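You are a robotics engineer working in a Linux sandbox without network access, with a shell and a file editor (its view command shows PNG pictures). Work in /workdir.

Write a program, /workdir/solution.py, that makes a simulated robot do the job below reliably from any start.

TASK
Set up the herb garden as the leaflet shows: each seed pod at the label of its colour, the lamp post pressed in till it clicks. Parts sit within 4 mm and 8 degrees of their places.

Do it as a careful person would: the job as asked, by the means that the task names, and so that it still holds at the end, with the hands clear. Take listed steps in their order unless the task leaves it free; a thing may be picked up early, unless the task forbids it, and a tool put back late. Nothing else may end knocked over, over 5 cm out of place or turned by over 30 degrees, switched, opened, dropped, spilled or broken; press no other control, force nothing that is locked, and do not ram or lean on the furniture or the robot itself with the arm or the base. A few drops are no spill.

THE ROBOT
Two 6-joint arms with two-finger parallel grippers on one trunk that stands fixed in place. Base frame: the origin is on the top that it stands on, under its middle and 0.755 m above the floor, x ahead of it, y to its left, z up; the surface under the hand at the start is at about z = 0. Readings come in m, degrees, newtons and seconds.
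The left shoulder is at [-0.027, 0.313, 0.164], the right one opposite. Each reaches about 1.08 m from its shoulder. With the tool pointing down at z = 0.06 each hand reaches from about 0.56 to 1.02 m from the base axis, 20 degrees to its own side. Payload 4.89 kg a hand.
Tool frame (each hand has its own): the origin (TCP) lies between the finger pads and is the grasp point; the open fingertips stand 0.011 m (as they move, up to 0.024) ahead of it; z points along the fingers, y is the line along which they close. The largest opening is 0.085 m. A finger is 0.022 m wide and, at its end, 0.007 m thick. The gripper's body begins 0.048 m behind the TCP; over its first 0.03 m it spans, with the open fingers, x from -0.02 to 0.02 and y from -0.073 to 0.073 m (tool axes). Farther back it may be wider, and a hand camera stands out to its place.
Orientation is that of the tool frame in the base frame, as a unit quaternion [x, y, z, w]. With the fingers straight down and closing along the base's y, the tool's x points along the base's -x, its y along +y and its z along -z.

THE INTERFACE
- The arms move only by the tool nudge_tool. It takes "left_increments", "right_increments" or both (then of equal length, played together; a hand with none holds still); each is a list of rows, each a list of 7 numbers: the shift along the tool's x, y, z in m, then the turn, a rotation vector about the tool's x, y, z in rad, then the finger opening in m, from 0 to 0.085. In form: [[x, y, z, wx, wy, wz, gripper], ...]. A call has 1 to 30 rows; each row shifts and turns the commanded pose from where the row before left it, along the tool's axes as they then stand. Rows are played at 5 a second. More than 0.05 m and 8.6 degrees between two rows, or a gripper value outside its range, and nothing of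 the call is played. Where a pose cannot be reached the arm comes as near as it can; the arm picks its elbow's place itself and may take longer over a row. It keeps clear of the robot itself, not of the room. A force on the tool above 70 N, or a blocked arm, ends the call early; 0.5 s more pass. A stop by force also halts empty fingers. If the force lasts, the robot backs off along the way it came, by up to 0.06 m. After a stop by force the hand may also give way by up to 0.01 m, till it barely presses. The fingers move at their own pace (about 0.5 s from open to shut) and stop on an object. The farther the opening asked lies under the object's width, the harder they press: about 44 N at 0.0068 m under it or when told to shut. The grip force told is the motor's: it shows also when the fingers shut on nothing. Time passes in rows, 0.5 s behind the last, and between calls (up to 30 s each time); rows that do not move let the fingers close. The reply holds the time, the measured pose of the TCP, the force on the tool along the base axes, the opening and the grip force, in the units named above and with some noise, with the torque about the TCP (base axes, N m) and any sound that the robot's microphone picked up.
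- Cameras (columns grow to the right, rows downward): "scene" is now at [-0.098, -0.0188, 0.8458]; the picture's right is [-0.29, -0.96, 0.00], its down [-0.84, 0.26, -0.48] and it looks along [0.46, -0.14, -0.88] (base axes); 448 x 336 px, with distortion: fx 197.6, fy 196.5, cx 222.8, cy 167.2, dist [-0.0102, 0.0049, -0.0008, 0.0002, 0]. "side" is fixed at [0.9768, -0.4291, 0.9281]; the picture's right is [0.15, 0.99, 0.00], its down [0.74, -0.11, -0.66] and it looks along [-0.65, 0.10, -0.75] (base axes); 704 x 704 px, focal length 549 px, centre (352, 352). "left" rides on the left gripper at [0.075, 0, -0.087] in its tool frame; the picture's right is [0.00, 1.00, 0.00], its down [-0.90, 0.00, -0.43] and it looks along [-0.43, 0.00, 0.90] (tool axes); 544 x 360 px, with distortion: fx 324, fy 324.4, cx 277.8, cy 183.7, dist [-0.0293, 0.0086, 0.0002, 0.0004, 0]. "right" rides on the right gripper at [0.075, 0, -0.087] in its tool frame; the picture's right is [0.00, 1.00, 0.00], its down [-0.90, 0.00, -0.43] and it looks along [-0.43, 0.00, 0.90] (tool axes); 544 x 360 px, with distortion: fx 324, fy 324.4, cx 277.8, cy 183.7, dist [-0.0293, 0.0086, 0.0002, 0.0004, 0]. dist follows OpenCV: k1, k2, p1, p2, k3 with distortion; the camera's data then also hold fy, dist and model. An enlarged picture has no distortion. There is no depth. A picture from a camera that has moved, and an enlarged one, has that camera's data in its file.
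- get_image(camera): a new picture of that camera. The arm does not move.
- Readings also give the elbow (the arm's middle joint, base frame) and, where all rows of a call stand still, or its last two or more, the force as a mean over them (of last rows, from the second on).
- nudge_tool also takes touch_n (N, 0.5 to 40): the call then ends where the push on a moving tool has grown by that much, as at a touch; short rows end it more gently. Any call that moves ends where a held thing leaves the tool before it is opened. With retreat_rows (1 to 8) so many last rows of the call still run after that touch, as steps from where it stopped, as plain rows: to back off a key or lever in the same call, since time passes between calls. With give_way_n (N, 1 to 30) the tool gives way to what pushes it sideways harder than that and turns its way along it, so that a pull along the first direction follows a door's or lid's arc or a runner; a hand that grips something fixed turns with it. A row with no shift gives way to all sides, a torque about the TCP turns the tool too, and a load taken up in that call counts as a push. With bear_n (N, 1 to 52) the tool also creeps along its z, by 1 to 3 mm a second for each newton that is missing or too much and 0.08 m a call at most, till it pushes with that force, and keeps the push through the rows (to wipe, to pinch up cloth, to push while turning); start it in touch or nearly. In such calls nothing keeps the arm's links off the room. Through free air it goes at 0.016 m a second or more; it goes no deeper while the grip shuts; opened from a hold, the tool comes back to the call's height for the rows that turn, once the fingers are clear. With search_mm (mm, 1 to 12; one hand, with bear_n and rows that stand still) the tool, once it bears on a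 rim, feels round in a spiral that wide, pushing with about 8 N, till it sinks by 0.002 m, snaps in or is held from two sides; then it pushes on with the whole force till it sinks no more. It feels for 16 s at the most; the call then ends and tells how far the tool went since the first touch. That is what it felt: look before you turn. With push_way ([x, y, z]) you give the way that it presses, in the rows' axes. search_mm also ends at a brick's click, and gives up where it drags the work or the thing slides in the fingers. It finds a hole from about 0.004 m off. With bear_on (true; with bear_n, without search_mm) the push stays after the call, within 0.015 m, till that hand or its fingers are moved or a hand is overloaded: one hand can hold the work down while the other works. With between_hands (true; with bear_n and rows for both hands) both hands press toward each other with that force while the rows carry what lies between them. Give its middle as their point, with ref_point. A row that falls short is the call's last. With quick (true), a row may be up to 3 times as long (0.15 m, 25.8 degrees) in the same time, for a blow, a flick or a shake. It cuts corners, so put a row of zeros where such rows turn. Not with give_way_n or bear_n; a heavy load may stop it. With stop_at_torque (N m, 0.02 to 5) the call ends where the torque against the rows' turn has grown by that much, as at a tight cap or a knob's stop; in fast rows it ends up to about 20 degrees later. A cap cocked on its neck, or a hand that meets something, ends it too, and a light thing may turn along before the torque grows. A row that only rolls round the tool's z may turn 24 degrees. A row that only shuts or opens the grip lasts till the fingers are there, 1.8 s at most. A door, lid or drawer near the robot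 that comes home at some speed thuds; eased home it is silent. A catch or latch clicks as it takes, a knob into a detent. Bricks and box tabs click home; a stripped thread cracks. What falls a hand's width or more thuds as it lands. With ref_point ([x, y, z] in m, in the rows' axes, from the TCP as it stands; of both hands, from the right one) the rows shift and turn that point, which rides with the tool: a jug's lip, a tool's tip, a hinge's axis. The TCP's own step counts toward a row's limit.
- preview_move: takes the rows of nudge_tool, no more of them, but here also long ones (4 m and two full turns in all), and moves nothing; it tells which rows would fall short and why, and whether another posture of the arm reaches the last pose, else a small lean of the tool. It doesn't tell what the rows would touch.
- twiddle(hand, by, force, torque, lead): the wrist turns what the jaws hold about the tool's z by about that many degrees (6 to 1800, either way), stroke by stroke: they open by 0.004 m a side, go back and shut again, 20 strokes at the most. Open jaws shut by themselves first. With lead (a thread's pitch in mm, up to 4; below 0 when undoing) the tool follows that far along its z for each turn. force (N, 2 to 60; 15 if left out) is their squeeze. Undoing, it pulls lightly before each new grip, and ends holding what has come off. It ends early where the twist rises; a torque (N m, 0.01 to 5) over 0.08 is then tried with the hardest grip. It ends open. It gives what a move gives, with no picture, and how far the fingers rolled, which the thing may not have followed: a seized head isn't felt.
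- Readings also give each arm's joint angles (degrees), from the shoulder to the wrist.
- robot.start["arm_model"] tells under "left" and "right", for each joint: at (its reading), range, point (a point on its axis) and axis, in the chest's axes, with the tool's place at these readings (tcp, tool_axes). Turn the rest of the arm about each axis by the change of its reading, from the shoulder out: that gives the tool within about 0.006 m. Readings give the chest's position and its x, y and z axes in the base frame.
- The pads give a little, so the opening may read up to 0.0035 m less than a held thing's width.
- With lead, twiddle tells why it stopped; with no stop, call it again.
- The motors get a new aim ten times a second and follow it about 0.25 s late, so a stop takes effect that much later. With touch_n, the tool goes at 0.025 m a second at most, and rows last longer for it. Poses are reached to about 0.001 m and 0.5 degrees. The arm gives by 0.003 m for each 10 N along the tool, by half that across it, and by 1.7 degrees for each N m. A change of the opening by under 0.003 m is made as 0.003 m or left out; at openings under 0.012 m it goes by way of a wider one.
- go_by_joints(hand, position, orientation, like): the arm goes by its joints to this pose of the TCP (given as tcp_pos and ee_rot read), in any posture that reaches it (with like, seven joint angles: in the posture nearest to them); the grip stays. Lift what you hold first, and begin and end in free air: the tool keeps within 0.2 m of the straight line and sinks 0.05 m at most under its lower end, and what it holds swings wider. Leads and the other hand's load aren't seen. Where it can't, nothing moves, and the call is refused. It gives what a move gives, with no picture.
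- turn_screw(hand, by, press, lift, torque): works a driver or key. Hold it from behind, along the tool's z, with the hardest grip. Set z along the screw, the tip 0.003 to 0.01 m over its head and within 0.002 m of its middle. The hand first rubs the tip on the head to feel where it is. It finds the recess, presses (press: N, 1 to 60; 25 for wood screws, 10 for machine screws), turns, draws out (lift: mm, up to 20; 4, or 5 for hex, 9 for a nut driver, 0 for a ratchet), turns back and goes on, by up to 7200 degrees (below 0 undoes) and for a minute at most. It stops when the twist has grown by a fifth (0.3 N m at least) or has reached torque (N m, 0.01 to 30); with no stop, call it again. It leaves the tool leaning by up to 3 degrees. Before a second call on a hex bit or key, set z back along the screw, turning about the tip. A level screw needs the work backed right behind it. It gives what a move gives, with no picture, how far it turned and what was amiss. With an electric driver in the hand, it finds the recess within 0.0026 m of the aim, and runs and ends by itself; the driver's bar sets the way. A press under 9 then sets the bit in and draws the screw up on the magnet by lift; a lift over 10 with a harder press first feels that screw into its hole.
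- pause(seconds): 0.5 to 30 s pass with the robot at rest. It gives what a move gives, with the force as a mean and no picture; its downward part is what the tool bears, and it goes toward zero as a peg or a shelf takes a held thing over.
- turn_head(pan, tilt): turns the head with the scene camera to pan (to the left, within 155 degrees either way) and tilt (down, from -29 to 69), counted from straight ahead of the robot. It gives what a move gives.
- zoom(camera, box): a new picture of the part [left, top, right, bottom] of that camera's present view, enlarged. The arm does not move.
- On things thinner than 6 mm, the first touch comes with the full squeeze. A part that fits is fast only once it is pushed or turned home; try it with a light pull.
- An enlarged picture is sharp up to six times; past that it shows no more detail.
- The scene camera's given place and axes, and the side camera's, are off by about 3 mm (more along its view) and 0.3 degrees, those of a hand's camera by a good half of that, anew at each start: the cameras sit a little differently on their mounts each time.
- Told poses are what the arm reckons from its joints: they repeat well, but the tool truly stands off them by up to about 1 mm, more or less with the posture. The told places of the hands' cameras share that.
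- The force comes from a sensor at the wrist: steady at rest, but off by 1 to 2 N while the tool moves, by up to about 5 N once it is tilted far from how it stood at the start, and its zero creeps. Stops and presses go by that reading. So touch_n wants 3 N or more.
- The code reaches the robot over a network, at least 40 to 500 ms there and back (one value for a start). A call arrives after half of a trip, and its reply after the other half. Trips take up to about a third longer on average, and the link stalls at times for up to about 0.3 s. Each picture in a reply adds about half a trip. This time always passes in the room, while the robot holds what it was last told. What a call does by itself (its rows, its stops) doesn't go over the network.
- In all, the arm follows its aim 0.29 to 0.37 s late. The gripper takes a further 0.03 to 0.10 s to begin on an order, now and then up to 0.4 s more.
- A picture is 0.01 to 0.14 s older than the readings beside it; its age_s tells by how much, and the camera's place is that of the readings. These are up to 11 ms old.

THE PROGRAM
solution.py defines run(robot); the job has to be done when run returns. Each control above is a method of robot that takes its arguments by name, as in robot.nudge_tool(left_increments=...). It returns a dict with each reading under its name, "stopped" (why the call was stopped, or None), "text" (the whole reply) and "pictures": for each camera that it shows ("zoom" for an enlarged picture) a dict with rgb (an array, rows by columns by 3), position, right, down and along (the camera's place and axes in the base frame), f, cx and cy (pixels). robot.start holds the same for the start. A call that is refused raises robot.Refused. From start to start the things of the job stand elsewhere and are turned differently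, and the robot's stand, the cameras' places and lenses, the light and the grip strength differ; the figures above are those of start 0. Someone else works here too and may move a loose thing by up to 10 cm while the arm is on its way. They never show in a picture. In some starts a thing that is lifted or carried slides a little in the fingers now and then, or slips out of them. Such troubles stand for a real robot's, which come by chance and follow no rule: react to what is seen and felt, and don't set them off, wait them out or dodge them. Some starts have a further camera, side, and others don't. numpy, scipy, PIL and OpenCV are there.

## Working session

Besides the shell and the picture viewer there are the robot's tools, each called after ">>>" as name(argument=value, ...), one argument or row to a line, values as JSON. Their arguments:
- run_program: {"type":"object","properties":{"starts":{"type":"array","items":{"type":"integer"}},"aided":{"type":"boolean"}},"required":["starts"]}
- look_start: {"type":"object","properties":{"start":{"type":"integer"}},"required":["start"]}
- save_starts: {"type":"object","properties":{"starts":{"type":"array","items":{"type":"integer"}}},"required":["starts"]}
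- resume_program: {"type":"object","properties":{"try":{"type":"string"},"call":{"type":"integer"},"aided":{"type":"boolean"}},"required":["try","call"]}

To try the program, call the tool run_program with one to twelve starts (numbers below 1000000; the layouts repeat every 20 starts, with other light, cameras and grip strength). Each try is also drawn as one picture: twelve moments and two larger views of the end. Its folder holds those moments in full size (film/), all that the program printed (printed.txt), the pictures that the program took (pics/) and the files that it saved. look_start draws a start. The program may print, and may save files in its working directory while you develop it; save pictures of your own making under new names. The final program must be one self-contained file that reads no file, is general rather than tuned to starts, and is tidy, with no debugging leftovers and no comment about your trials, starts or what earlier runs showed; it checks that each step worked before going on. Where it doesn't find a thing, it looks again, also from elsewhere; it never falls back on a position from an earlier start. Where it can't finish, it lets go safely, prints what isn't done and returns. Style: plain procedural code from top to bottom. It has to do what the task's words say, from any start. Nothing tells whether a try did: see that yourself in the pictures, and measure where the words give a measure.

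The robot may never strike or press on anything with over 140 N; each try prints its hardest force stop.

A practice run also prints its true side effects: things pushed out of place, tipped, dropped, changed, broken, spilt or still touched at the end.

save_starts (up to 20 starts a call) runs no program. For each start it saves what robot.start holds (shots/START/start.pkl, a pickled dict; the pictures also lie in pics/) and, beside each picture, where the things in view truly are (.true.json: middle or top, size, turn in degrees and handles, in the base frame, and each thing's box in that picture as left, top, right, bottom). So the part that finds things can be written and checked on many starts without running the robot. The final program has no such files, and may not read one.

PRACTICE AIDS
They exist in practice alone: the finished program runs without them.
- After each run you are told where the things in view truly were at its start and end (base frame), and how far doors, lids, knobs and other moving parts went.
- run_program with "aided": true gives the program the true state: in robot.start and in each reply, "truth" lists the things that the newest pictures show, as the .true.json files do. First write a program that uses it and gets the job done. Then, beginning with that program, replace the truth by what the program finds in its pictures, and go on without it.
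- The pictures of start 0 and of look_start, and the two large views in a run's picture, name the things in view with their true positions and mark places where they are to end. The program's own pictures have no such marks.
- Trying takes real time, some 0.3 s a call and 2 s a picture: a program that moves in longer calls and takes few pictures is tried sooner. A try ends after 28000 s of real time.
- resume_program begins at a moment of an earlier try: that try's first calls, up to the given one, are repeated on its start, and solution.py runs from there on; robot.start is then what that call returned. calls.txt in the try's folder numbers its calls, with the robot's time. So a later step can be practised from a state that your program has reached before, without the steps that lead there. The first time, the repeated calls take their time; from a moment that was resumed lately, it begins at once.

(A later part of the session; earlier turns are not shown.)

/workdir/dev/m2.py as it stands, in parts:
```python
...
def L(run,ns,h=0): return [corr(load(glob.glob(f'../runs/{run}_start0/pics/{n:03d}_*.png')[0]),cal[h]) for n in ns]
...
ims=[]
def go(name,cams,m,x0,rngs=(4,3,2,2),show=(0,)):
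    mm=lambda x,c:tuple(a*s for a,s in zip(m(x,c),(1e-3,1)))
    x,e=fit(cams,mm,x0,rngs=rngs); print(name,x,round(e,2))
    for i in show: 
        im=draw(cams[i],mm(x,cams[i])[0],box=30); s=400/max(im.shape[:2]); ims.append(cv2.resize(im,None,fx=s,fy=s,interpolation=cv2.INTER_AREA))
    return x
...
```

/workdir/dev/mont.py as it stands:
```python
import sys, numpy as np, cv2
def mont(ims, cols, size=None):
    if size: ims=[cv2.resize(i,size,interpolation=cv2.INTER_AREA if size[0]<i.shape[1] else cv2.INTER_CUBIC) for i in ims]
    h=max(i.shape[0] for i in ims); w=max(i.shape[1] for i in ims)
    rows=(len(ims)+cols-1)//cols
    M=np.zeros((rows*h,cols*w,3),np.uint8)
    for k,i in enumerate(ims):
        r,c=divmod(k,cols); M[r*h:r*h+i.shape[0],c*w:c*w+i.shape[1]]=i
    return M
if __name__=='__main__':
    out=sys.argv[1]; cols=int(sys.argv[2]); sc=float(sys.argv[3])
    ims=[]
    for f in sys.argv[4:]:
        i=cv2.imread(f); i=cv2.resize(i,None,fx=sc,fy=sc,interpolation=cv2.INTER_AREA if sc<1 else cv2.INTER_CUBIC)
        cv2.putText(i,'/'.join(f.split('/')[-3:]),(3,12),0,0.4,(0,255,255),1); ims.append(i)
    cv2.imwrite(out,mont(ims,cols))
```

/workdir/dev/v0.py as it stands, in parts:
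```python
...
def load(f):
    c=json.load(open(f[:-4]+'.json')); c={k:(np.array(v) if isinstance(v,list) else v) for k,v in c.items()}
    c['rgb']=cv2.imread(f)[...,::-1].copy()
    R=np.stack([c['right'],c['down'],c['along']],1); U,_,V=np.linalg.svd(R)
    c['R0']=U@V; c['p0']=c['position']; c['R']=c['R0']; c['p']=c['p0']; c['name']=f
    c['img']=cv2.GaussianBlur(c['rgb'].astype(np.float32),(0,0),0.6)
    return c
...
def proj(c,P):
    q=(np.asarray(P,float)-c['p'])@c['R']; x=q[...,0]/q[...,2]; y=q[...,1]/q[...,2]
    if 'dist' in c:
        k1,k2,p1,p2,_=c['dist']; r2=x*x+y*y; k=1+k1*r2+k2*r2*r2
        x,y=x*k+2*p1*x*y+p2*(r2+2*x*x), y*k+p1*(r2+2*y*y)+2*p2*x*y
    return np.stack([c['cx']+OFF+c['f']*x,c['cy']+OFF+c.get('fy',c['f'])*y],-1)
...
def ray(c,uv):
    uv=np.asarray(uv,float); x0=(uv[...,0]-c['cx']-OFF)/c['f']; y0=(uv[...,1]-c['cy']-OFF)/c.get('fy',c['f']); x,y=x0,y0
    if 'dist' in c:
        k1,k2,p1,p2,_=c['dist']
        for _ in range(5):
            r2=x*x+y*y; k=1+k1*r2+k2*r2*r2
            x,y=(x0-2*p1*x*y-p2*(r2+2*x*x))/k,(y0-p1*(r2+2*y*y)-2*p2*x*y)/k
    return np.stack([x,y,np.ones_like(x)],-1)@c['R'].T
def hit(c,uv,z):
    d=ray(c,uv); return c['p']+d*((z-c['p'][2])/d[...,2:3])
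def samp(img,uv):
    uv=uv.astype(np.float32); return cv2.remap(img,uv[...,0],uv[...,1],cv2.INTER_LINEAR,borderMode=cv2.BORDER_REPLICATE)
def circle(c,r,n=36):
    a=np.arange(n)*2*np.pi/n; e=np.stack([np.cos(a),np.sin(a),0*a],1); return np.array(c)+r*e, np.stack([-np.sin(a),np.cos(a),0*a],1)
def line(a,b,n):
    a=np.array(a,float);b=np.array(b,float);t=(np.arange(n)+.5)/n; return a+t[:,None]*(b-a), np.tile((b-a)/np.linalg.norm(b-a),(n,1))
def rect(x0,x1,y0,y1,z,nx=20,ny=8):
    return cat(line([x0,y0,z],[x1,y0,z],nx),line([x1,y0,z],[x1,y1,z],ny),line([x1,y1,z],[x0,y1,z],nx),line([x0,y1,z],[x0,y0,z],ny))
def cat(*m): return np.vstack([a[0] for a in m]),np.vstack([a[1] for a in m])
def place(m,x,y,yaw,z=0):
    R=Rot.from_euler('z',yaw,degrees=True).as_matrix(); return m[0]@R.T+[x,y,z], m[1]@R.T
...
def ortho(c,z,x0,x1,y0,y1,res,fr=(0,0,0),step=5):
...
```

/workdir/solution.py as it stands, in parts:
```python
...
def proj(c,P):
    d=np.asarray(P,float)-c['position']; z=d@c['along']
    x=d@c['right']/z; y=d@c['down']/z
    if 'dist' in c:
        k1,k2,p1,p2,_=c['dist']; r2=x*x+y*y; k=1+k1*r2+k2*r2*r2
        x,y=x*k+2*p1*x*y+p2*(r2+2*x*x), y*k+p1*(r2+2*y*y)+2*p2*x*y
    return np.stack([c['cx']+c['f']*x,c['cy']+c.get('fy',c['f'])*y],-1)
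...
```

View /workdir/tmp/b.png

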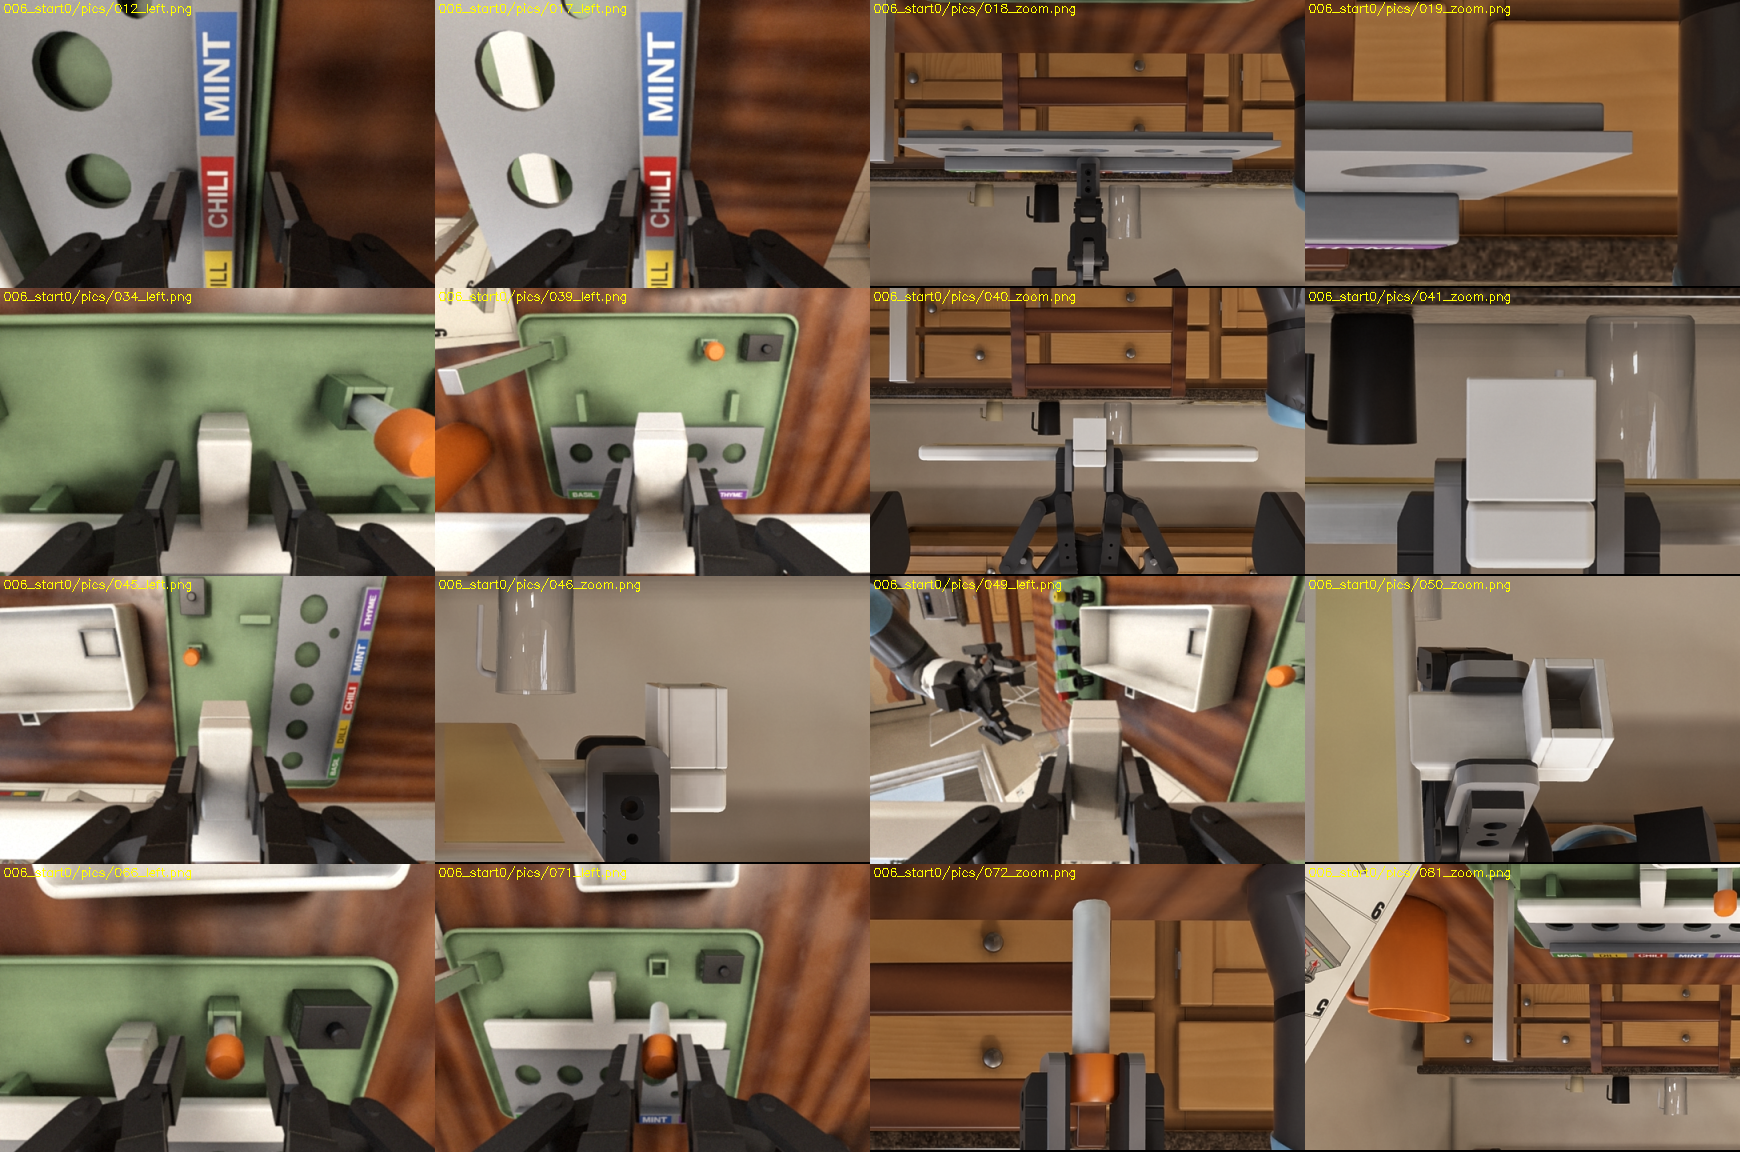

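```bash
cd /workdir/dev; cat >> v0.py <<'E'
def orthov(c,o,ex,x0,x1,z0,z1,res,step=5):
    X,Z=np.meshgrid(np.arange(x0,x1,res),np.arange(z1,z0,-res)); P=np.array(o)+X[...,None]*np.array(ex)+Z[...,None]*np.array([0,0,1.])
    im=samp(c['rgb'][...,::-1].copy(),proj(c,P*1e-3))
    for x in range(int(np.ceil(x0/step))*step,int(x1),step):
        u=int(round((x-x0)/res)); cv2.line(im,(u,0),(u,8),(0,255,255),1)
        if x%(2*step)==0: cv2.putText(im,str(x),(u-10,20),0,0.35,(0,255,255),1)
    for y in range(int(np.ceil(z0/step))*step,int(z1),step):
        v=int(round((z1-y)/res)); cv2.line(im,(0,v),(8,v),(0,255,255),1)
        if y%(2*step)==0: cv2.putText(im,str(y),(10,v+4),0,0.35,(0,255,255),1)
    return im
E
cat > m4.py <<'E'
from m2 import *
R=L('006',[19,41,46,72,81],1)
Q=L('004',[38,39,40],1)
o=[orthov(R[0],[375.7,173.8,156],[1,0,0],-160,-120,0,40,.1),  # deck in tray heights
   orthov(R[1],[375,78,214],[1,0,0],-25,25,0,45,.125),
   orthov(R[2],[330,93.5,234],[1,0,0],-40,20,0,45,.15),
   orthov(R[3],[315.6,67,120],[1,0,0],-30,30,0,80,.2),
   orthov(R[4],[505,61,0],[1,0,0],-30,30,150,210,.15),
   orthov(Q[0],[503,-379.4,0],[-.57,.82,0],-30,30,-10,70,.2),
   orthov(Q[1],[503,-464.4,0],[0,1,0],-30,30,10,80,.2),
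   orthov(Q[2],[503,-549.4,0],[.57,.82,0],-30,30,-20,60,.2)]
cv2.imwrite('../tmp/a.png',mont(o,4))
P=L('005',[25,27,35])+L('003',[25,28])+L('006',[39])
def post(x,c): return rect(x[0]-x[2],x[0]+x[2],x[1]-x[3],x[1]+x[3],x[4],5,5)
for z in (180,186,192): go('post',P,post,[506,67,8,6,z],rngs=(6,4,3,2),show=())
def sil(c,o,r0,z0,r1,z1,n=8):
    d=c['p'][:2]*1e3-np.array(o[:2]); a=np.arctan2(d[1],d[0]); b=np.arccos((r0+r1)/2/np.linalg.norm(d))
    return cat(*[line([o[0]+r0*np.cos(a+s*b),o[1]+r0*np.sin(a+s*b),z0],[o[0]+r1*np.cos(a+s*b),o[1]+r1*np.sin(a+s*b),z1],n) for s in(1,-1)])
def near(c,o,r,z,n=16,sg=1):
    d=c['p'][:2]*1e3-np.array(o[:2]); a=np.arctan2(d[1],d[0])+np.linspace(-1.2,1.2,n)+(np.pi if sg<0 else 0)
    return np.stack([o[0]+r*np.cos(a),o[1]+r*np.sin(a),0*a+z],1),np.stack([-np.sin(a),np.cos(a),0*a],1)
ims.clear()
B=L('004',[38],1)
go('basket',B,lambda x,c:cat(circle([x[0],x[1],53],x[2]),circle([x[0],x[1],53],x[3]),near(c,x,x[2],x[4]),near(c,x,x[5],x[4]),near(c,x,x[5],x[6]),near(c,x,x[7],6),sil(c,x,x[7],6,x[8],38)),[503,-379.4,16.3,13.5,42,21.3,39,12,16],rngs=(10,6,4,3))
B=L('004',[39],1)
go('pod',B,lambda x,c:cat(circle([x[0],x[1],62],x[2]),circle([x[0],x[1],62],x[3]),near(c,x,x[4],x[5]),sil(c,x,x[4],x[5],x[4],60),sil(c,x,x[6],20,x[7],36)),[503,-464.4,11.4,4,12.5,40,10,12],rngs=(15,10,6,4,3))
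B=L('004',[40],1)
go('dome',B,lambda x,c:cat(circle([x[0],x[1],6],x[2]),sil(c,x,x[2],6,x[2],30),circle([x[0],x[1],x[3]],x[4]),),[503,-549.4,21,42,15],rngs=(10,6,4,3))
cv2.imwrite('../tmp/b.png',mont(o+ims,4))
E
python3 m4.py
```

```text
post [505.56  67.65   8.03   7.11 181.14] 0.56
post [504.85  65.53   6.15   4.16 186.51] 0.27
post [501.85  67.33   7.89   7.41 196.64] 0.25
basket [ 501.75 -380.39   17.4    14.45   43.05   21.37   40.02   11.66   16.25] 0.17
pod [ 502.67 -465.03   11.46    4.01   12.44   39.93    9.89   11.7 ] 0.27
dome [ 503.16 -550.08   20.9    39.49   14.65] 0.45/workdir/dev/m4.py:17: RuntimeWarning: invalid value encountered in arccos
  d=c['p'][:2]*1e3-np.array(o[:2]); a=np.arctan2(d[1],d[0]); b=np.arccos((r0+r1)/2/np.linalg.norm(d))
```

View /workdir/tmp/b.png

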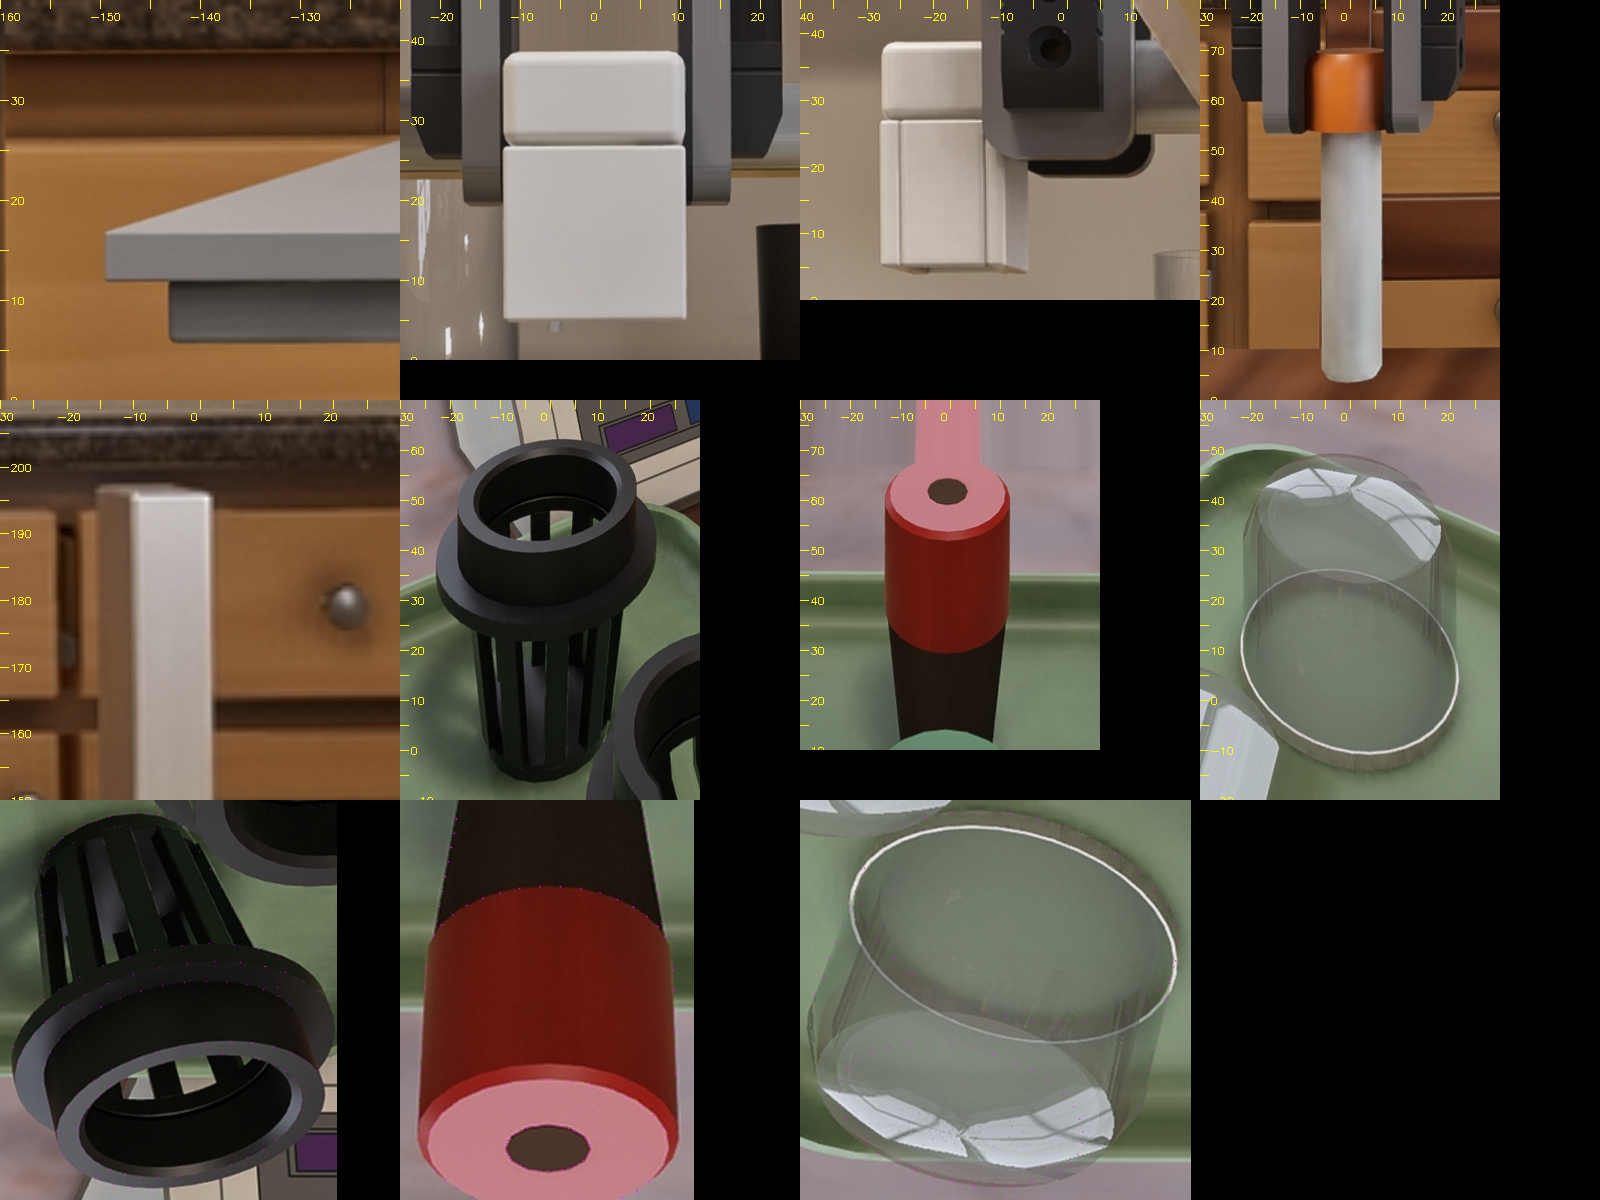

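```bash
cd /workdir
cd dev; cat > m5.py <<'E'
from m2 import *
R=L('006',[40,46],1)
T=L('003',[12,21,26])
xt=[322.4,-156.46,-88.35]
o=[orthov(R[0],[374.7,105,260],[1,0,0],-70,70,-30,80,.2),
   ortho(T[0],76,-160,-90,-70,10,.2,xt),ortho(T[1],36,225,280,45,90,.15),ortho(T[2],36,225,280,45,90,.15),ortho(T[2],44,225,280,45,90,.15)]
cv2.imwrite('../tmp/a.png',np.hstack([o[0],cv2.resize(mont(o[1:],2),None,fx=550/800,fy=550/800)]))
T=L('005',[40,42,44,47,49,52]); tp=lambda m,x:place(m,x[0],x[1],x[2])
go('frame',T+L('003',[11,12]),lambda x,c:tp(rect(*x,8,8),xt),[-120.4,-72.3,-31.2,6.8,9],rngs=(2,1.5,1.5),show=())
# leaflet corners
c1,c2=L('003',[2])[0],L('005',[44])[0]
s=load('../shots/0/pics/000_side.png'); sc=load('../runs/002_start0/pics/005_zoom.png')
def tri(*a):
    A=np.zeros((3,3));b=np.zeros(3)
    for c,uv in a:
        d=ray(c,uv); d/=np.linalg.norm(d); M=np.eye(3)-np.outer(d,d); A+=M; b+=M@c['p']
    return np.linalg.solve(A,b)*1e3
print(tri((s,[377,532]),(sc,[633/1.7,(672-612)/1.7])),tri((s,[685,488]),(sc,[64/1.7,(780-612)/1.7])),hit(sc,[662/1.7,(1048-612)/1.7],0.003)*1e3)
E
python3 m5.py
```

```text
frame [-119.97  -72.08  -31.33    6.78   10.83] 0.36
[ 699.13 -357.29  266.06] [700.91  60.81 264.7 ] [ 556.14 -360.7     3.  ]
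```

View /workdir/tmp/a.png

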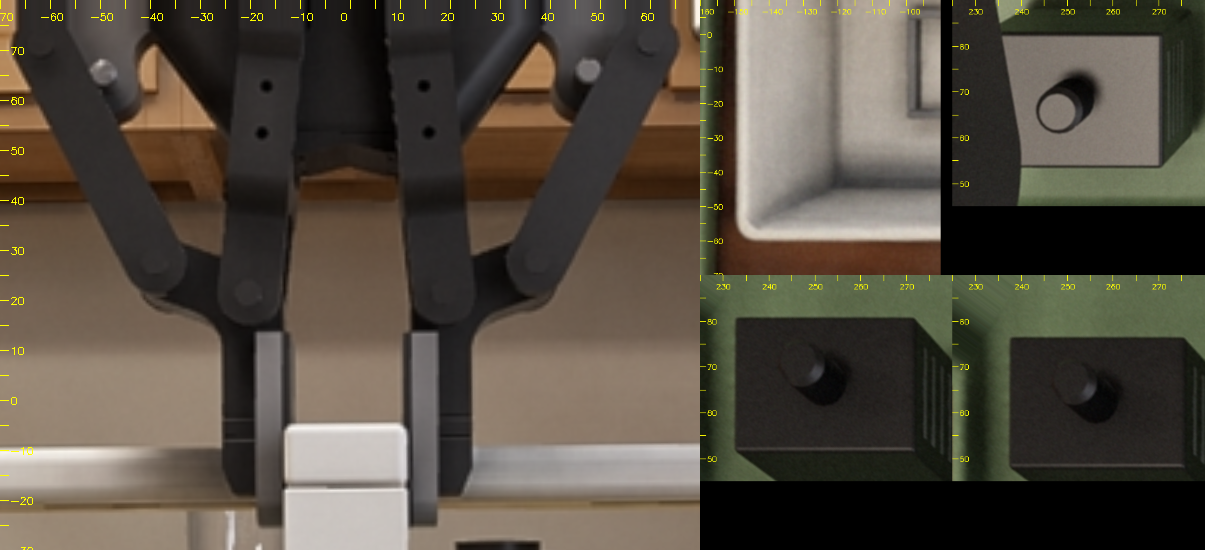

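```bash
cd /workdir
mkdir -p src; cat > src/a_vision.py <<'E'
"""Set up the herb garden as the leaflet shows.

Lengths are in mm, angles in degrees, and poses are 4 x 4 matrices in the base frame. Parts are found
by matching the edges of their shapes in the hand cameras' pictures.
"""
import itertools

import cv2
import numpy as np
from scipy.spatial.transform import Rotation


# ---------------------------------------------------------------- poses

def pose(point=(0, 0, 0), yaw=0, pitch=0, roll=0):
    result = np.eye(4)
    result[:3, :3] = Rotation.from_euler("ZYX", [yaw, pitch, roll], degrees=True).as_matrix()
    result[:3, 3] = point
    return result


def twist(step):
    """The pose for a shift (first three numbers) and a rotation vector (last three)."""
    result = pose(step[:3])
    result[:3, :3] = Rotation.from_rotvec(step[3:], degrees=True).as_matrix()
    return result


def untwist(frame):
    return np.r_[frame[:3, 3], Rotation.from_matrix(frame[:3, :3]).as_rotvec(degrees=True)]


def inverse(frame):
    return np.linalg.inv(frame)


def carried(frame, points):
    return np.asarray(points, float) @ frame[:3, :3].T + frame[:3, 3]


def shifted(frame, by):
    result = frame.copy()
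    result[:3, 3] += by
    return result


def raised(frame, by):
    return shifted(frame, (0, 0, by))


def yaw_of(frame):
    return np.degrees(np.arctan2(frame[1, 0], frame[0, 0]))


def tilt_of(frame):
    return np.degrees(np.arccos(np.clip(frame[2, 2], -1, 1)))


def wrapped(angle):
    return (angle + 180) % 360 - 180


def apart(one, other):
    """The level distance between two poses."""
    return np.linalg.norm(one[:2, 3] - other[:2, 3])


# ---------------------------------------------------------------- shapes

def line(start, end, pitch):
    """Points along a straight edge, each followed by the edge's direction."""
    start, span = np.array(start, float), np.subtract(end, start)
    count = max(3, int(np.linalg.norm(span) / pitch))
    points = start + (np.arange(count)[:, None] + 0.5) / count * span
    return np.c_[points, np.tile(span / np.linalg.norm(span), (count, 1))]


def ring(radius, z, pitch, x=0, y=0):
    angle = np.linspace(0, 2 * np.pi, max(12, int(2 * np.pi * radius / pitch)), endpoint=False)
    cos, sin = np.cos(angle), np.sin(angle)
    return np.c_[x + radius * cos, y + radius * sin, z + 0 * cos, -sin, cos, 0 * cos]


def rectangle(x0, x1, y0, y1, z, pitch, corner=0.5):
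    return np.vstack([line((x0 + corner, y, z), (x1 - corner, y, z), pitch) for y in (y0, y1)]
                     + [line((x, y0 + corner, z), (x, y1 - corner, z), pitch) for x in (x0, x1)])


def box_edges(x0, x1, y0, y1, z0, z1, pitch):
    return np.vstack([rectangle(x0, x1, y0, y1, z, pitch) for z in (z0, z1)]
                     + [line((x, y, z0), (x, y, z1), pitch) for x in (x0, x1) for y in (y0, y1)])


def box(x0, x1, y0, y1, z0, z1):
    """A convex solid: one row (outward normal, distance from the origin) for each face."""
    return np.tile(np.c_[np.vstack([np.eye(3), -np.eye(3)]), [x1, y1, z1, -x0, -y0, -z0]], (3, 1))


def cone(r0, z0, r1, z1):
    angle = np.arange(16) * np.pi / 8
    slope = (r1 - r0) / (z1 - z0)
    sides = np.c_[np.cos(angle), np.sin(angle), np.full(16, -slope), np.full(16, 0.98 * (r0 - slope * z0))]
    return np.vstack([sides / np.hypot(1, slope), [0, 0, 1, z1], [0, 0, -1, -z0]])


def shape(edges, boxes=(), cones=(), flanks=None, **facts):
    """A part: its sharp edges, the solids that fill it, and the round flanks that show an outline."""
    return dict(edges=np.vstack(edges), solids=np.array([box(*b) for b in boxes] + [cone(*c) for c in cones]),
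                flanks=cones if flanks is None else flanks, **facts)


def solids_at(solids, frame):
    normals = solids[..., :3] @ frame[:3, :3].T
    return np.concatenate([normals, solids[..., 3:] + normals @ frame[:3, 3:]], -1)


HOLES = [(x, 17.8) for x in (-112, -56, 0, 56, 112)]
GAUGE_HOLE = (84, -13.2)
SOCKET = (0, 72.2)
PEN = (-96, -12.2)
NOTHING = np.zeros((0, 18, 4))

# Each part's origin is under its middle (the lamp's is under its sleeve); its x runs along the tank.
# "size" is its radius seen from above, "period" the turn after which it looks the same (0 if round).
SHAPES = {
    "tank": shape(
        [rectangle(-149.7, 149.7, -59.9, 59.9, 76, 7, corner=8), rectangle(-12.2, 12.2, 62, 82.4, 69.5, 2.5),
         rectangle(-8.2, 8.2, 66, 78.4, 69.5, 2.5), rectangle(-120, -72, -31.2, 6.8, 10.5, 6)],
        [(-149, 149, -59.5, -57, 0, 75.5), (-149, 149, 57, 59.5, 0, 75.5), (-149.3, -147, -59, 59, 0, 75.5),
         (147, 149.3, -59, 59, 0, 75.5), (-12.2, 12.2, 60, 82.4, 25, 69.5)],
        size=162, height=76, period=360),
    "circulator": shape(
        [box_edges(-20, 20, -15, 15, 0, 30, 2.5), ring(4, 38, 2)],
        [(-20, 20, -15, 15, 0, 30)], [(4.4, 30, 4.4, 38)], size=25, height=38, period=180),
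    "deck": shape(
        [rectangle(-150, 150, -60, 60, 11, 8), ring(6.5, 11, 1.5, *GAUGE_HOLE)]
        + [ring(17, 11, 4, *hole) for hole in HOLES]
        + [rectangle(x - 23, x + 23, -53, -39.6, 26.2, 6) for x, _ in HOLES],
        [(-150, 150, -60, 60, 6, 11), (-137, 137, -55, -37, 11, 26)], size=162, height=26, period=360),
    "gauge": shape(
        [ring(7.5, 65, 1.5), ring(9.3, 48, 1.5), ring(5.3, 0.3, 1.5)],
        cones=[(6, 1.5, 6, 48), (9.3, 48, 9.3, 63)], size=10, height=65, period=0),
    "basket": shape(
        [ring(17.4, 47, 3), ring(14.5, 47, 3), ring(21.4, 37, 3), ring(21.4, 34, 3), ring(11.7, 0, 3)],
        cones=[(11.7, 0, 16.5, 34), (21.4, 34, 21.4, 37), (17.4, 37, 17.4, 47)], size=22, height=47, period=0),
    "pod": shape(
        [ring(11.5, 56, 2), ring(4, 56, 1.5), ring(12.45, 34, 2), ring(8.3, 0, 2)],
        cones=[(8.3, 0, 12, 34), (12.45, 34, 12.45, 55)], size=13, height=56, period=0),
    "dome": shape(
        [ring(20.9, 0, 2)], cones=[(21, 0, 21, 36)], flanks=[(21, 0, 21, 28)], size=21, height=36, period=0),
    "post": shape(
        [rectangle(-8, 8, -6, 6, z, 1.5) for z in (0, 190)]
        + [line((x, y, 0), (x, y, 190), 6) for x in (-7.9, 7.9) for y in (-5.9, 5.9)],
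        [(-8, 8, -6, 6, 0, 190)], size=10, height=190, period=180),
    "lamp": shape(
        [rectangle(-135, 135, -73.5, -37.5, 31, 7), line((-10, 9.2, 33.5), (10, 9.2, 33.5), 2),
         rectangle(-11.35, 11.35, -9.35, 9.35, 0, 2)]
        + [line((x, -36, 33.5), (x, 8, 33.5), 3) for x in (-11.2, 11.2)]
        + [line((x, y, 0), (x, y, 22), 2.5) for x in (-11.3, 11.3) for y in (-9.3, 9.3)],
        [(-135, 135, -73.5, -37.5, 22, 31), (-11.2, 11.2, -38, 9.2, 22, 33.5), (-11.35, 11.35, -9.35, 9.35, 0, 22)],
        size=154, height=34, period=360),
}


def fingertip(width):
    """How far the fingertips stand ahead of the TCP at this opening."""
    return np.sqrt(57.5 ** 2 - (width / 2 - 5.7) ** 2) - 33


def finger_boxes(width):
    """Pads, fingers and links at this opening, as boxes in the tool frame."""
    half, tip = width / 2, fingertip(width)
    boxes = [(-11, 11, half, half + 7, tip - 38, tip), (-8, 8, half + 7, half + 13, tip - 38, tip - 6),
             (-14, 14, half, half + 32, tip - 58, tip - 39)]
    return boxes + [(x0, x1, -y1, -y0, z0, z1) for x0, x1, y0, y1, z0, z1 in boxes]


# ---------------------------------------------------------------- matching shapes in pictures

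def make_view(shot, mount, fingers):
    """A picture with its camera's pose, its colour gradients and the fingers that stand in it."""
    told = pose(1000 * np.asarray(shot["position"]))
    told[:3, :3] = Rotation.from_matrix(np.c_[shot["right"], shot["down"], shot["along"]]).as_matrix()
    smooth = cv2.GaussianBlur(shot["rgb"].astype(np.float32), (0, 0), 0.8)
    du, dv = (cv2.Sobel(smooth, cv2.CV_32F, *order) / 8 for order in ((1, 0), (0, 1)))
    tensor = np.dstack([(du * du - dv * dv).sum(2), 2 * (du * dv).sum(2), (du * du + dv * dv).sum(2)])
    return dict(told=told, eye=told @ mount, f=shot["f"], centre=np.array([shot["cx"], shot["cy"]]) - 0.5,
                smooth=smooth, tensor=tensor, grain=max(1.0, np.sqrt(np.percentile(tensor[..., 2], 30))),
                fingers=fingers, responses={})


def project(view, points):
    local = carried(inverse(view["eye"]), points)
    return view["centre"] + view["f"] * local[..., :2] / np.maximum(local[..., 2:], 1)


def inside(view, pixels, margin=3):
    return ((pixels > margin) & (pixels < np.array(view["smooth"].shape[1::-1]) - 1 - margin)).all(-1)


def sample(image, pixels):
    pixels = np.float32(pixels)
    return cv2.remap(image, pixels[..., 0], pixels[..., 1], cv2.INTER_LINEAR, borderMode=cv2.BORDER_REPLICATE)


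def hidden(points, eye, solids, margin):
    """Which points lie behind any of the solids, these being grown by the margin."""
    at_eye = solids[..., :3] @ eye - solids[..., 3] - margin
    change = (points @ solids[..., :3].reshape(-1, 3).T).reshape(len(points), *solids.shape[:2])
    change -= solids[..., :3] @ eye
    share = -at_eye / np.where(abs(change) < 1e-9, 1e-9, change)
    entry = np.where(change < 0, share, 0).max(2)
    leave = np.minimum(np.where(change >= 0, share, 1).min(2), 1)
    return (entry < leave).any(1)


def outline(view, kind, frame, others=NOTHING):
    """The edge points of a part that the camera would see, and their directions."""
    part = SHAPES[kind]
    eye = carried(inverse(frame), view["eye"][:3, 3])
    edges = [part["edges"]]
    for r0, z0, r1, z1 in part["flanks"]:
        cosine = (r0 + (r1 - r0) / (z1 - z0) * (eye[2] - z0)) / max(np.hypot(*eye[:2]), 1e-6)
        if abs(cosine) < 0.9 and z1 - z0 > 5:
            for angle in np.arctan2(eye[1], eye[0]) + np.arccos(cosine) * np.array([1, -1]):
                cos, sin = np.cos(angle), np.sin(angle)
                edges.append(line((r0 * cos, r0 * sin, z0), (r1 * cos, r1 * sin, z1), 2.5))
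    edges = np.vstack(edges)
    sight = edges[:, :3] - eye
    keep = abs((sight * edges[:, 3:]).sum(1)) < 0.985 * np.linalg.norm(sight, axis=1)
    if kind != "dome":
        keep &= ~hidden(edges[:, :3], eye, part["solids"], -0.4)
    points = carried(frame, edges[keep, :3])
    keep_too = ~hidden(points, view["eye"][:3, 3], others, -0.3)
    return points[keep_too], edges[keep, 3:][keep_too] @ frame[:3, :3].T


def across(view, points, directions):
    """The pixels of edge points, and the unit normals of the edges there."""
    pixels = project(view, points)
    along = project(view, points + 0.1 * directions) - pixels
    along /= np.linalg.norm(along, axis=1, keepdims=True) + 1e-12
    return pixels, np.c_[-along[:, 1], along[:, 0]]


def nearest_edges(view, kind, frame, reach, others):
    """For each visible edge point of the part: the normal in the picture, how many pixels along it
    a like edge lies (within reach, in mm), whether there is one, and the pixels per mm there."""
    points, directions = outline(view, kind, frame, others)
    pixels, normals = across(view, points, directions)
    keep = inside(view, pixels) & ~hidden(points, view["eye"][:3, 3], view["fingers"], 0.7)
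    points, pixels, normals = points[keep], pixels[keep], normals[keep]
    if len(points) == 0:
        return points, normals, np.zeros(0), np.zeros(0, bool), np.zeros(0)
    scale = view["f"] / carried(inverse(view["eye"]), points)[:, 2]
    span = np.clip(reach * scale, 1.5, 20)[:, None]
    steps = np.arange(-np.ceil(span.max()) - 0.5, span.max() + 1, 0.5)
    tensor = sample(view["tensor"], pixels[:, None] + steps[:, None] * normals[:, None])
    double = np.c_[normals[:, 0] ** 2 - normals[:, 1] ** 2, 2 * normals[:, 0] * normals[:, 1]]
    power = np.sqrt(np.maximum((tensor[..., :2] * double[:, None]).sum(2), 0))
    before, here, after = power[:, :-2], power[:, 1:-1], power[:, 2:]
    peak = ((here >= before) & (here > after) & (here > 2 * view["grain"]) & (abs(steps[1:-1]) <= span)
            & (here ** 2 > 0.7 * tensor[:, 1:-1, 2]))
    merit = peak * here / (here + 6 * view["grain"]) * np.exp(-(steps[1:-1] / span) ** 2)
    best = np.arange(len(points)), merit.argmax(1)
    bend = np.minimum(before[best] - 2 * here[best] + after[best], -1e-6)
    offsets = steps[1:-1][best[1]] + np.clip(0.25 * (before[best] - after[best]) / bend, -0.3, 0.3)
    return points, normals, offsets, peak[best], scale


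def leverage(view, points, normals, pivot):
    """How many pixels edge points move along their normals for each mm and degree of a twist at the pivot."""
    local = carried(inverse(view["eye"]), points)
    depth = local[:, 2:]
    push = view["f"] / depth * np.c_[normals, -(normals * local[:, :2]).sum(1, keepdims=True) / depth]
    push = push @ view["eye"][:3, :3].T @ pivot[:3, :3]
    return np.c_[push, np.radians(np.cross(carried(inverse(pivot), points), push))]


def solve(rows, offsets, found, tolerance, so_far, spread):
    """A robust least-squares step that keeps the sum of all steps within about the spread."""
    weights, step = found * 1.0, np.zeros(len(spread))
    for _ in range(4):
        weighted = rows.T * weights
        step = np.linalg.solve(weighted @ rows + np.diag(spread ** -2.0), weighted @ offsets - so_far / spread ** 2)
        weights = found / (1 + ((offsets - rows @ step) / tolerance) ** 2)
    return step


def fit(view, kind, frame, spread, reach=2.0, others=NOTHING, pivot=None):
    """Refine a part's pose. The spread says how far it may shift along and turn about the pivot's axes.
    Returns the pose and the share of its visible edges that the picture confirms."""
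    pivot = pose(frame[:3, 3]) if pivot is None else pivot
    spread, total, moved = np.array(spread, float), np.zeros(6), frame
    for span in (reach, 0.7 * reach, 0.5 * reach, 0.8, 0.5):
        points, normals, offsets, found, scale = nearest_edges(view, kind, moved, span, others)
        if found.sum() < 12:
            return frame, 0.0
        tolerance = np.maximum(0.4, 0.35 * span * scale)
        total += solve(leverage(view, points, normals, pivot), offsets, found, tolerance, total, spread)
        moved = pivot @ twist(total) @ inverse(pivot) @ frame
    points, _, offsets, found, scale = nearest_edges(view, kind, moved, 0.6, others)
    confirmed = found & (abs(offsets) < np.maximum(0.8, 0.5 * scale))
    return moved, confirmed.sum() / max(len(points), 0.3 * len(SHAPES[kind]["edges"]))


def responses(view, blur):
    """For eight edge directions: how clearly such an edge lies within so many pixels of each pixel."""
    if blur not in view["responses"]:
        tensor = view["tensor"]
        soft = tensor[..., :2] / (tensor[..., 2:] + (3 * view["grain"]) ** 2)
        kernel = cv2.getStructuringElement(cv2.MORPH_ELLIPSE, (2 * blur + 1, 2 * blur + 1))
        maps = np.array([cv2.dilate(np.maximum(soft @ np.float32([np.cos(a), np.sin(a)]), 0) ** 2, kernel)
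                         for a in np.arange(8) * np.pi / 4])
        maps -= 0.6 * maps.mean(0)
        maps[:, [0, -1]] = maps[:, :, [0, -1]] = 0
        view["responses"][blur] = maps
    return view["responses"][blur]


def sweep(view, kind, frames, shifts, pitch, others=NOTHING, count=4):
    """Try the part at each of the frames under each of the shifts. Returns the best distinct poses."""
    camera = inverse(view["eye"])
    depth = np.median([carried(camera, frame[:3, 3])[2] for frame in frames]) - SHAPES[kind]["height"] / 2
    maps = responses(view, int(np.clip(round(0.5 * pitch * view["f"] / max(depth, 50)), 1, 8)))
    moves = np.float32(shifts @ camera[:3, :3].T)
    ranked = []
    for frame in frames:
        points, directions = outline(view, kind, frame, others)
        if len(points) < 12:
            continue
        every = -(-len(points) // 90)
        points, directions = points[::every], directions[::every]
        normals = across(view, points, directions)[1]
        bins = np.round(np.arctan2(normals[:, 1], normals[:, 0]) / (np.pi / 8)).astype(int) % 8
        x, y, z = (np.float32(carried(camera, points))[None] + moves[:, None]).transpose(2, 0, 1)
        zoom = np.float32(view["f"]) / np.maximum(z, 1)
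        u = np.clip(x * zoom + np.float32(view["centre"][0] + 0.5), 0, maps.shape[2] - 1).astype(np.int32)
        v = np.clip(y * zoom + np.float32(view["centre"][1] + 0.5), 0, maps.shape[1] - 1).astype(np.int32)
        scores = maps[bins, v, u].mean(1)
        for _ in range(min(count, 3)):
            best = scores.argmax()
            ranked.append((scores[best], shifted(frame, shifts[best])))
            scores[np.linalg.norm(shifts - shifts[best], axis=1) < 3 * pitch] = -1
    distinct = []
    marks = [(0, 0, 0), (0, 0, SHAPES[kind]["height"]), (SHAPES[kind]["size"] if SHAPES[kind]["period"] else 0, 0, 0)]
    for _, frame in sorted(ranked, key=lambda entry: -entry[0]):
        if all(abs(carried(frame, marks) - carried(other, marks)).max() > 2.5 * pitch for other in distinct):
            distinct.append(frame)
            if len(distinct) == count:
                break
    return distinct


def grid(half, pitch, first=(1, 0, 0), second=(0, 1, 0)):
    steps = np.arange(-(half // pitch), half // pitch + 1) * pitch
    return np.array([a * np.array(first) + b * np.array(second) for a in steps for b in steps], float)


STANDING = (20, 20, 1.0, 0.1, 0.1, 20)


def scan(view, kind, floor, others=NOTHING, count=12):
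    """Search a whole picture for parts of a kind that stand upright at the floor's height."""
    part = SHAPES[kind]
    pitch, tile = (8, 240) if part["size"] > 100 else (3, 90)
    turn = np.degrees(1.2 * pitch / part["size"])
    yaws = np.linspace(0, part["period"], int(part["period"] / turn) or 1, endpoint=False)
    frames = []
    for middle in grid(720, tile) + (*view["eye"][:2, 3], floor):
        corners = middle + grid(tile / 2, tile / 2) + (0, 0, part["height"])
        if inside(view, project(view, corners)).any():
            frames += [pose(middle, yaw) for yaw in yaws]
    rough = sweep(view, kind, frames, grid(tile / 2, pitch), pitch, others, count)
    return sorted((fit(view, kind, frame, STANDING, 1.2 * pitch, others) for frame in rough), key=lambda hit: -hit[1])
E
cat > dev/off.py <<'E'
import sys,json,glob,time,pickle
import numpy as np, cv2
np.set_printoptions(precision=2,suppress=True,linewidth=170)
exec(open('/workdir/src/a_vision.py').read())
sys.path.insert(0,'/workdir/dev')
from mont import mont
NOM=np.eye(4); NOM[:3,3]=(75,0,-87); NOM[:3,:3]=np.c_[[0,1,0],[-0.902,0,-0.4319],[-0.4319,0,0.902]]; NOM[:3,:3]=Rotation.from_matrix(NOM[:3,:3]).as_matrix()
def lv(f,mount=np.eye(4),w=85):
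    c=json.load(open(f[:-4]+'.json')); rgb=cv2.imread(f)[...,::-1].copy()
    if 'dist' in c:
        K=np.array([[c['f'],0,c['cx']-.5],[0,c['fy'],c['cy']-.5],[0,0,1]]); K2=K.copy(); K2[1,1]=K[0,0]
        rgb=cv2.undistort(rgb,K,np.array(c['dist']),None,K2)
    c['rgb']=rgb
    v=make_view(c,mount,NOTHING); v['rgb']=rgb
    v['fingers']=solids_at(np.array([box(*b) for b in finger_boxes(w)]),v['told']@inverse(NOM)); return v
def overlay(v,items,sc=2,crop=None,size=None):
    im=cv2.resize(np.ascontiguousarray(v['rgb'][...,::-1]),None,fx=sc,fy=sc,interpolation=cv2.INTER_CUBIC); al=[]
    for it in items:
        kind,T=it[:2]; oth=it[3] if len(it)>3 else NOTHING
        P,n,o,f,s=nearest_edges(v,kind,T,0.6,oth); u=project(v,P); ok=f&(abs(o)<np.maximum(.8,.5*s)); al.append(u)
        for p,k in zip(u,ok): cv2.circle(im,tuple(np.round((p+.5)*sc-.5).astype(int)),1,(255,0,255) if k else (0,255,255),-1)
        if len(it)>2 and len(u) and not crop: cv2.putText(im,str(it[2]),tuple(np.round(u.mean(0)*sc).astype(int)),0,0.45,(255,255,0),1)
    if crop and len(np.vstack(al)):
        u=np.vstack(al); lo=np.maximum(u.min(0)*sc-crop,0).astype(int); hi=(u.max(0)*sc+crop).astype(int); im=im[lo[1]:hi[1],lo[0]:hi[0]].copy()
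    if size: s=size/max(im.shape[:2]); im=cv2.resize(im,None,fx=s,fy=s,interpolation=cv2.INTER_AREA)
    if crop and len(items[0])>2: cv2.putText(im,str(items[0][2]),(2,12),0,0.42,(255,255,0),1)
    return im
E
cat > dev/t1.py <<'E'
from off import *
cal=np.load('/workdir/tmp/cal0.npy')
ims=[]
for f,h,kinds in [('035_left',0,[('deck',6),('lamp',6),('post',6),('circulator',6),('gauge',6)]),('049_left',0,[('tank',0),('circulator',6),('gauge',6),('basket',6)]),('059_right',1,[('basket',6),('pod',6),('dome',6)])]:
    v=lv(f'/workdir/runs/005_start0/pics/{f}.png',twist(cal[h])); items=[]; print(f,v['grain'])
    for k,z in kinds:
        t=time.time(); r=scan(v,k,z); print(k,round(time.time()-t,1),' '.join('(%.0f,%.0f,%.0f)%.2f'%(*T[:2,3],yaw_of(T),q) for T,q in r[:8]))
        items+=[(k,T,'%s%.2f'%(k[:2],q)) for T,q in r[:(5 if h else 1)]]
    ims.append(overlay(v,items,sc=1.5))
cv2.imwrite('/workdir/tmp/a.png',mont(ims,2))
E
cd dev; python3 t1.py
```

```text
035_left 1.9980853
deck 2.3 (376,231,180)0.79 (432,231,180)0.54 (320,231,180)0.53 (376,195,-0)0.43 (488,231,180)0.43 (377,236,177)0.23 (430,236,-174)0.22 (356,211,-0)0.20
lamp 1.9 (375,88,180)0.97 (375,88,180)0.97 (352,88,180)0.72 (399,88,180)0.72 (376,199,-0)0.63 (390,-32,180)0.60 (353,116,-0)0.50 (398,116,-0)0.49
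post 0.4 (501,67,84)0.49 (374,118,176)0.26 (449,169,-1)0.21 (451,167,90)0.21 (301,169,3)0.21 (375,118,9)0.21 (299,166,91)0.19 (426,169,-1)0.17
circulator 1.6 (250,68,-179)0.50 (250,68,1)0.50 (364,-64,92)0.47 (395,-99,92)0.46 (364,-40,91)0.44 (359,-43,1)0.44 (359,-59,2)0.44 (563,2,137)0.42
gauge 0.1 (315,66,0)0.58 (549,9,-0)0.38 (551,29,0)0.32 (386,-84,0)0.29 (555,3,0)0.29 (495,164,0)0.28 (385,-57,0)0.28 (268,165,-0)0.27
049_left 2.1746392
tank 1.6 (322,-157,-88)0.70 (322,-157,92)0.61 (323,-179,92)0.55 (323,-180,-88)0.54 (322,-136,-88)0.50 (321,-118,92)0.49 (324,-227,92)0.46 (325,-240,-88)0.41
circulator 1.4 (312,-67,91)0.50 (252,66,-0)0.48 (580,-223,-2)0.37 (396,-164,84)0.35 (586,-232,85)0.32 (617,-237,95)0.27 (572,-229,80)0.27 (395,-152,98)0.24
gauge 0.1 (316,68,-0)0.49 (436,-464,0)0.34 (393,-152,0)0.33 (586,-210,-0)0.28 (599,-213,0)0.28 (498,-373,-0)0.24 (560,-212,-0)0.21 (410,-370,0)0.00
basket 0.1 (439,-380,-0)0.66 (311,-380,-0)0.61 (503,-381,-0)0.61 (247,-380,0)0.56 (238,-335,0)0.31 (316,-63,0)0.28 (316,-72,-0)0.26 (565,-223,-0)0.23
059_right 1.6726266
basket 0.1 (438,-380,-0)0.90 (502,-380,-0)0.81 (310,-381,0)0.73 (374,-381,-0)0.72 (246,-381,0)0.62 (439,-544,0)0.47 (317,-546,-0)0.47 (378,-546,0)0.41
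pod 0.1 (503,-465,-0)0.87 (439,-465,0)0.82 (375,-466,0)0.80 (311,-466,0)0.75 (247,-466,-0)0.73 (504,-378,0)0.43 (239,-466,0)0.42 (380,-377,-0)0.40
dome 0.1 (370,-371,-0)0.68 (373,-555,0)0.68 (442,-369,0)0.66 (306,-555,-0)0.60 (319,-383,0)0.60 (234,-371,0)0.52 (253,-383,-0)0.52 (511,-375,0)0.49
```

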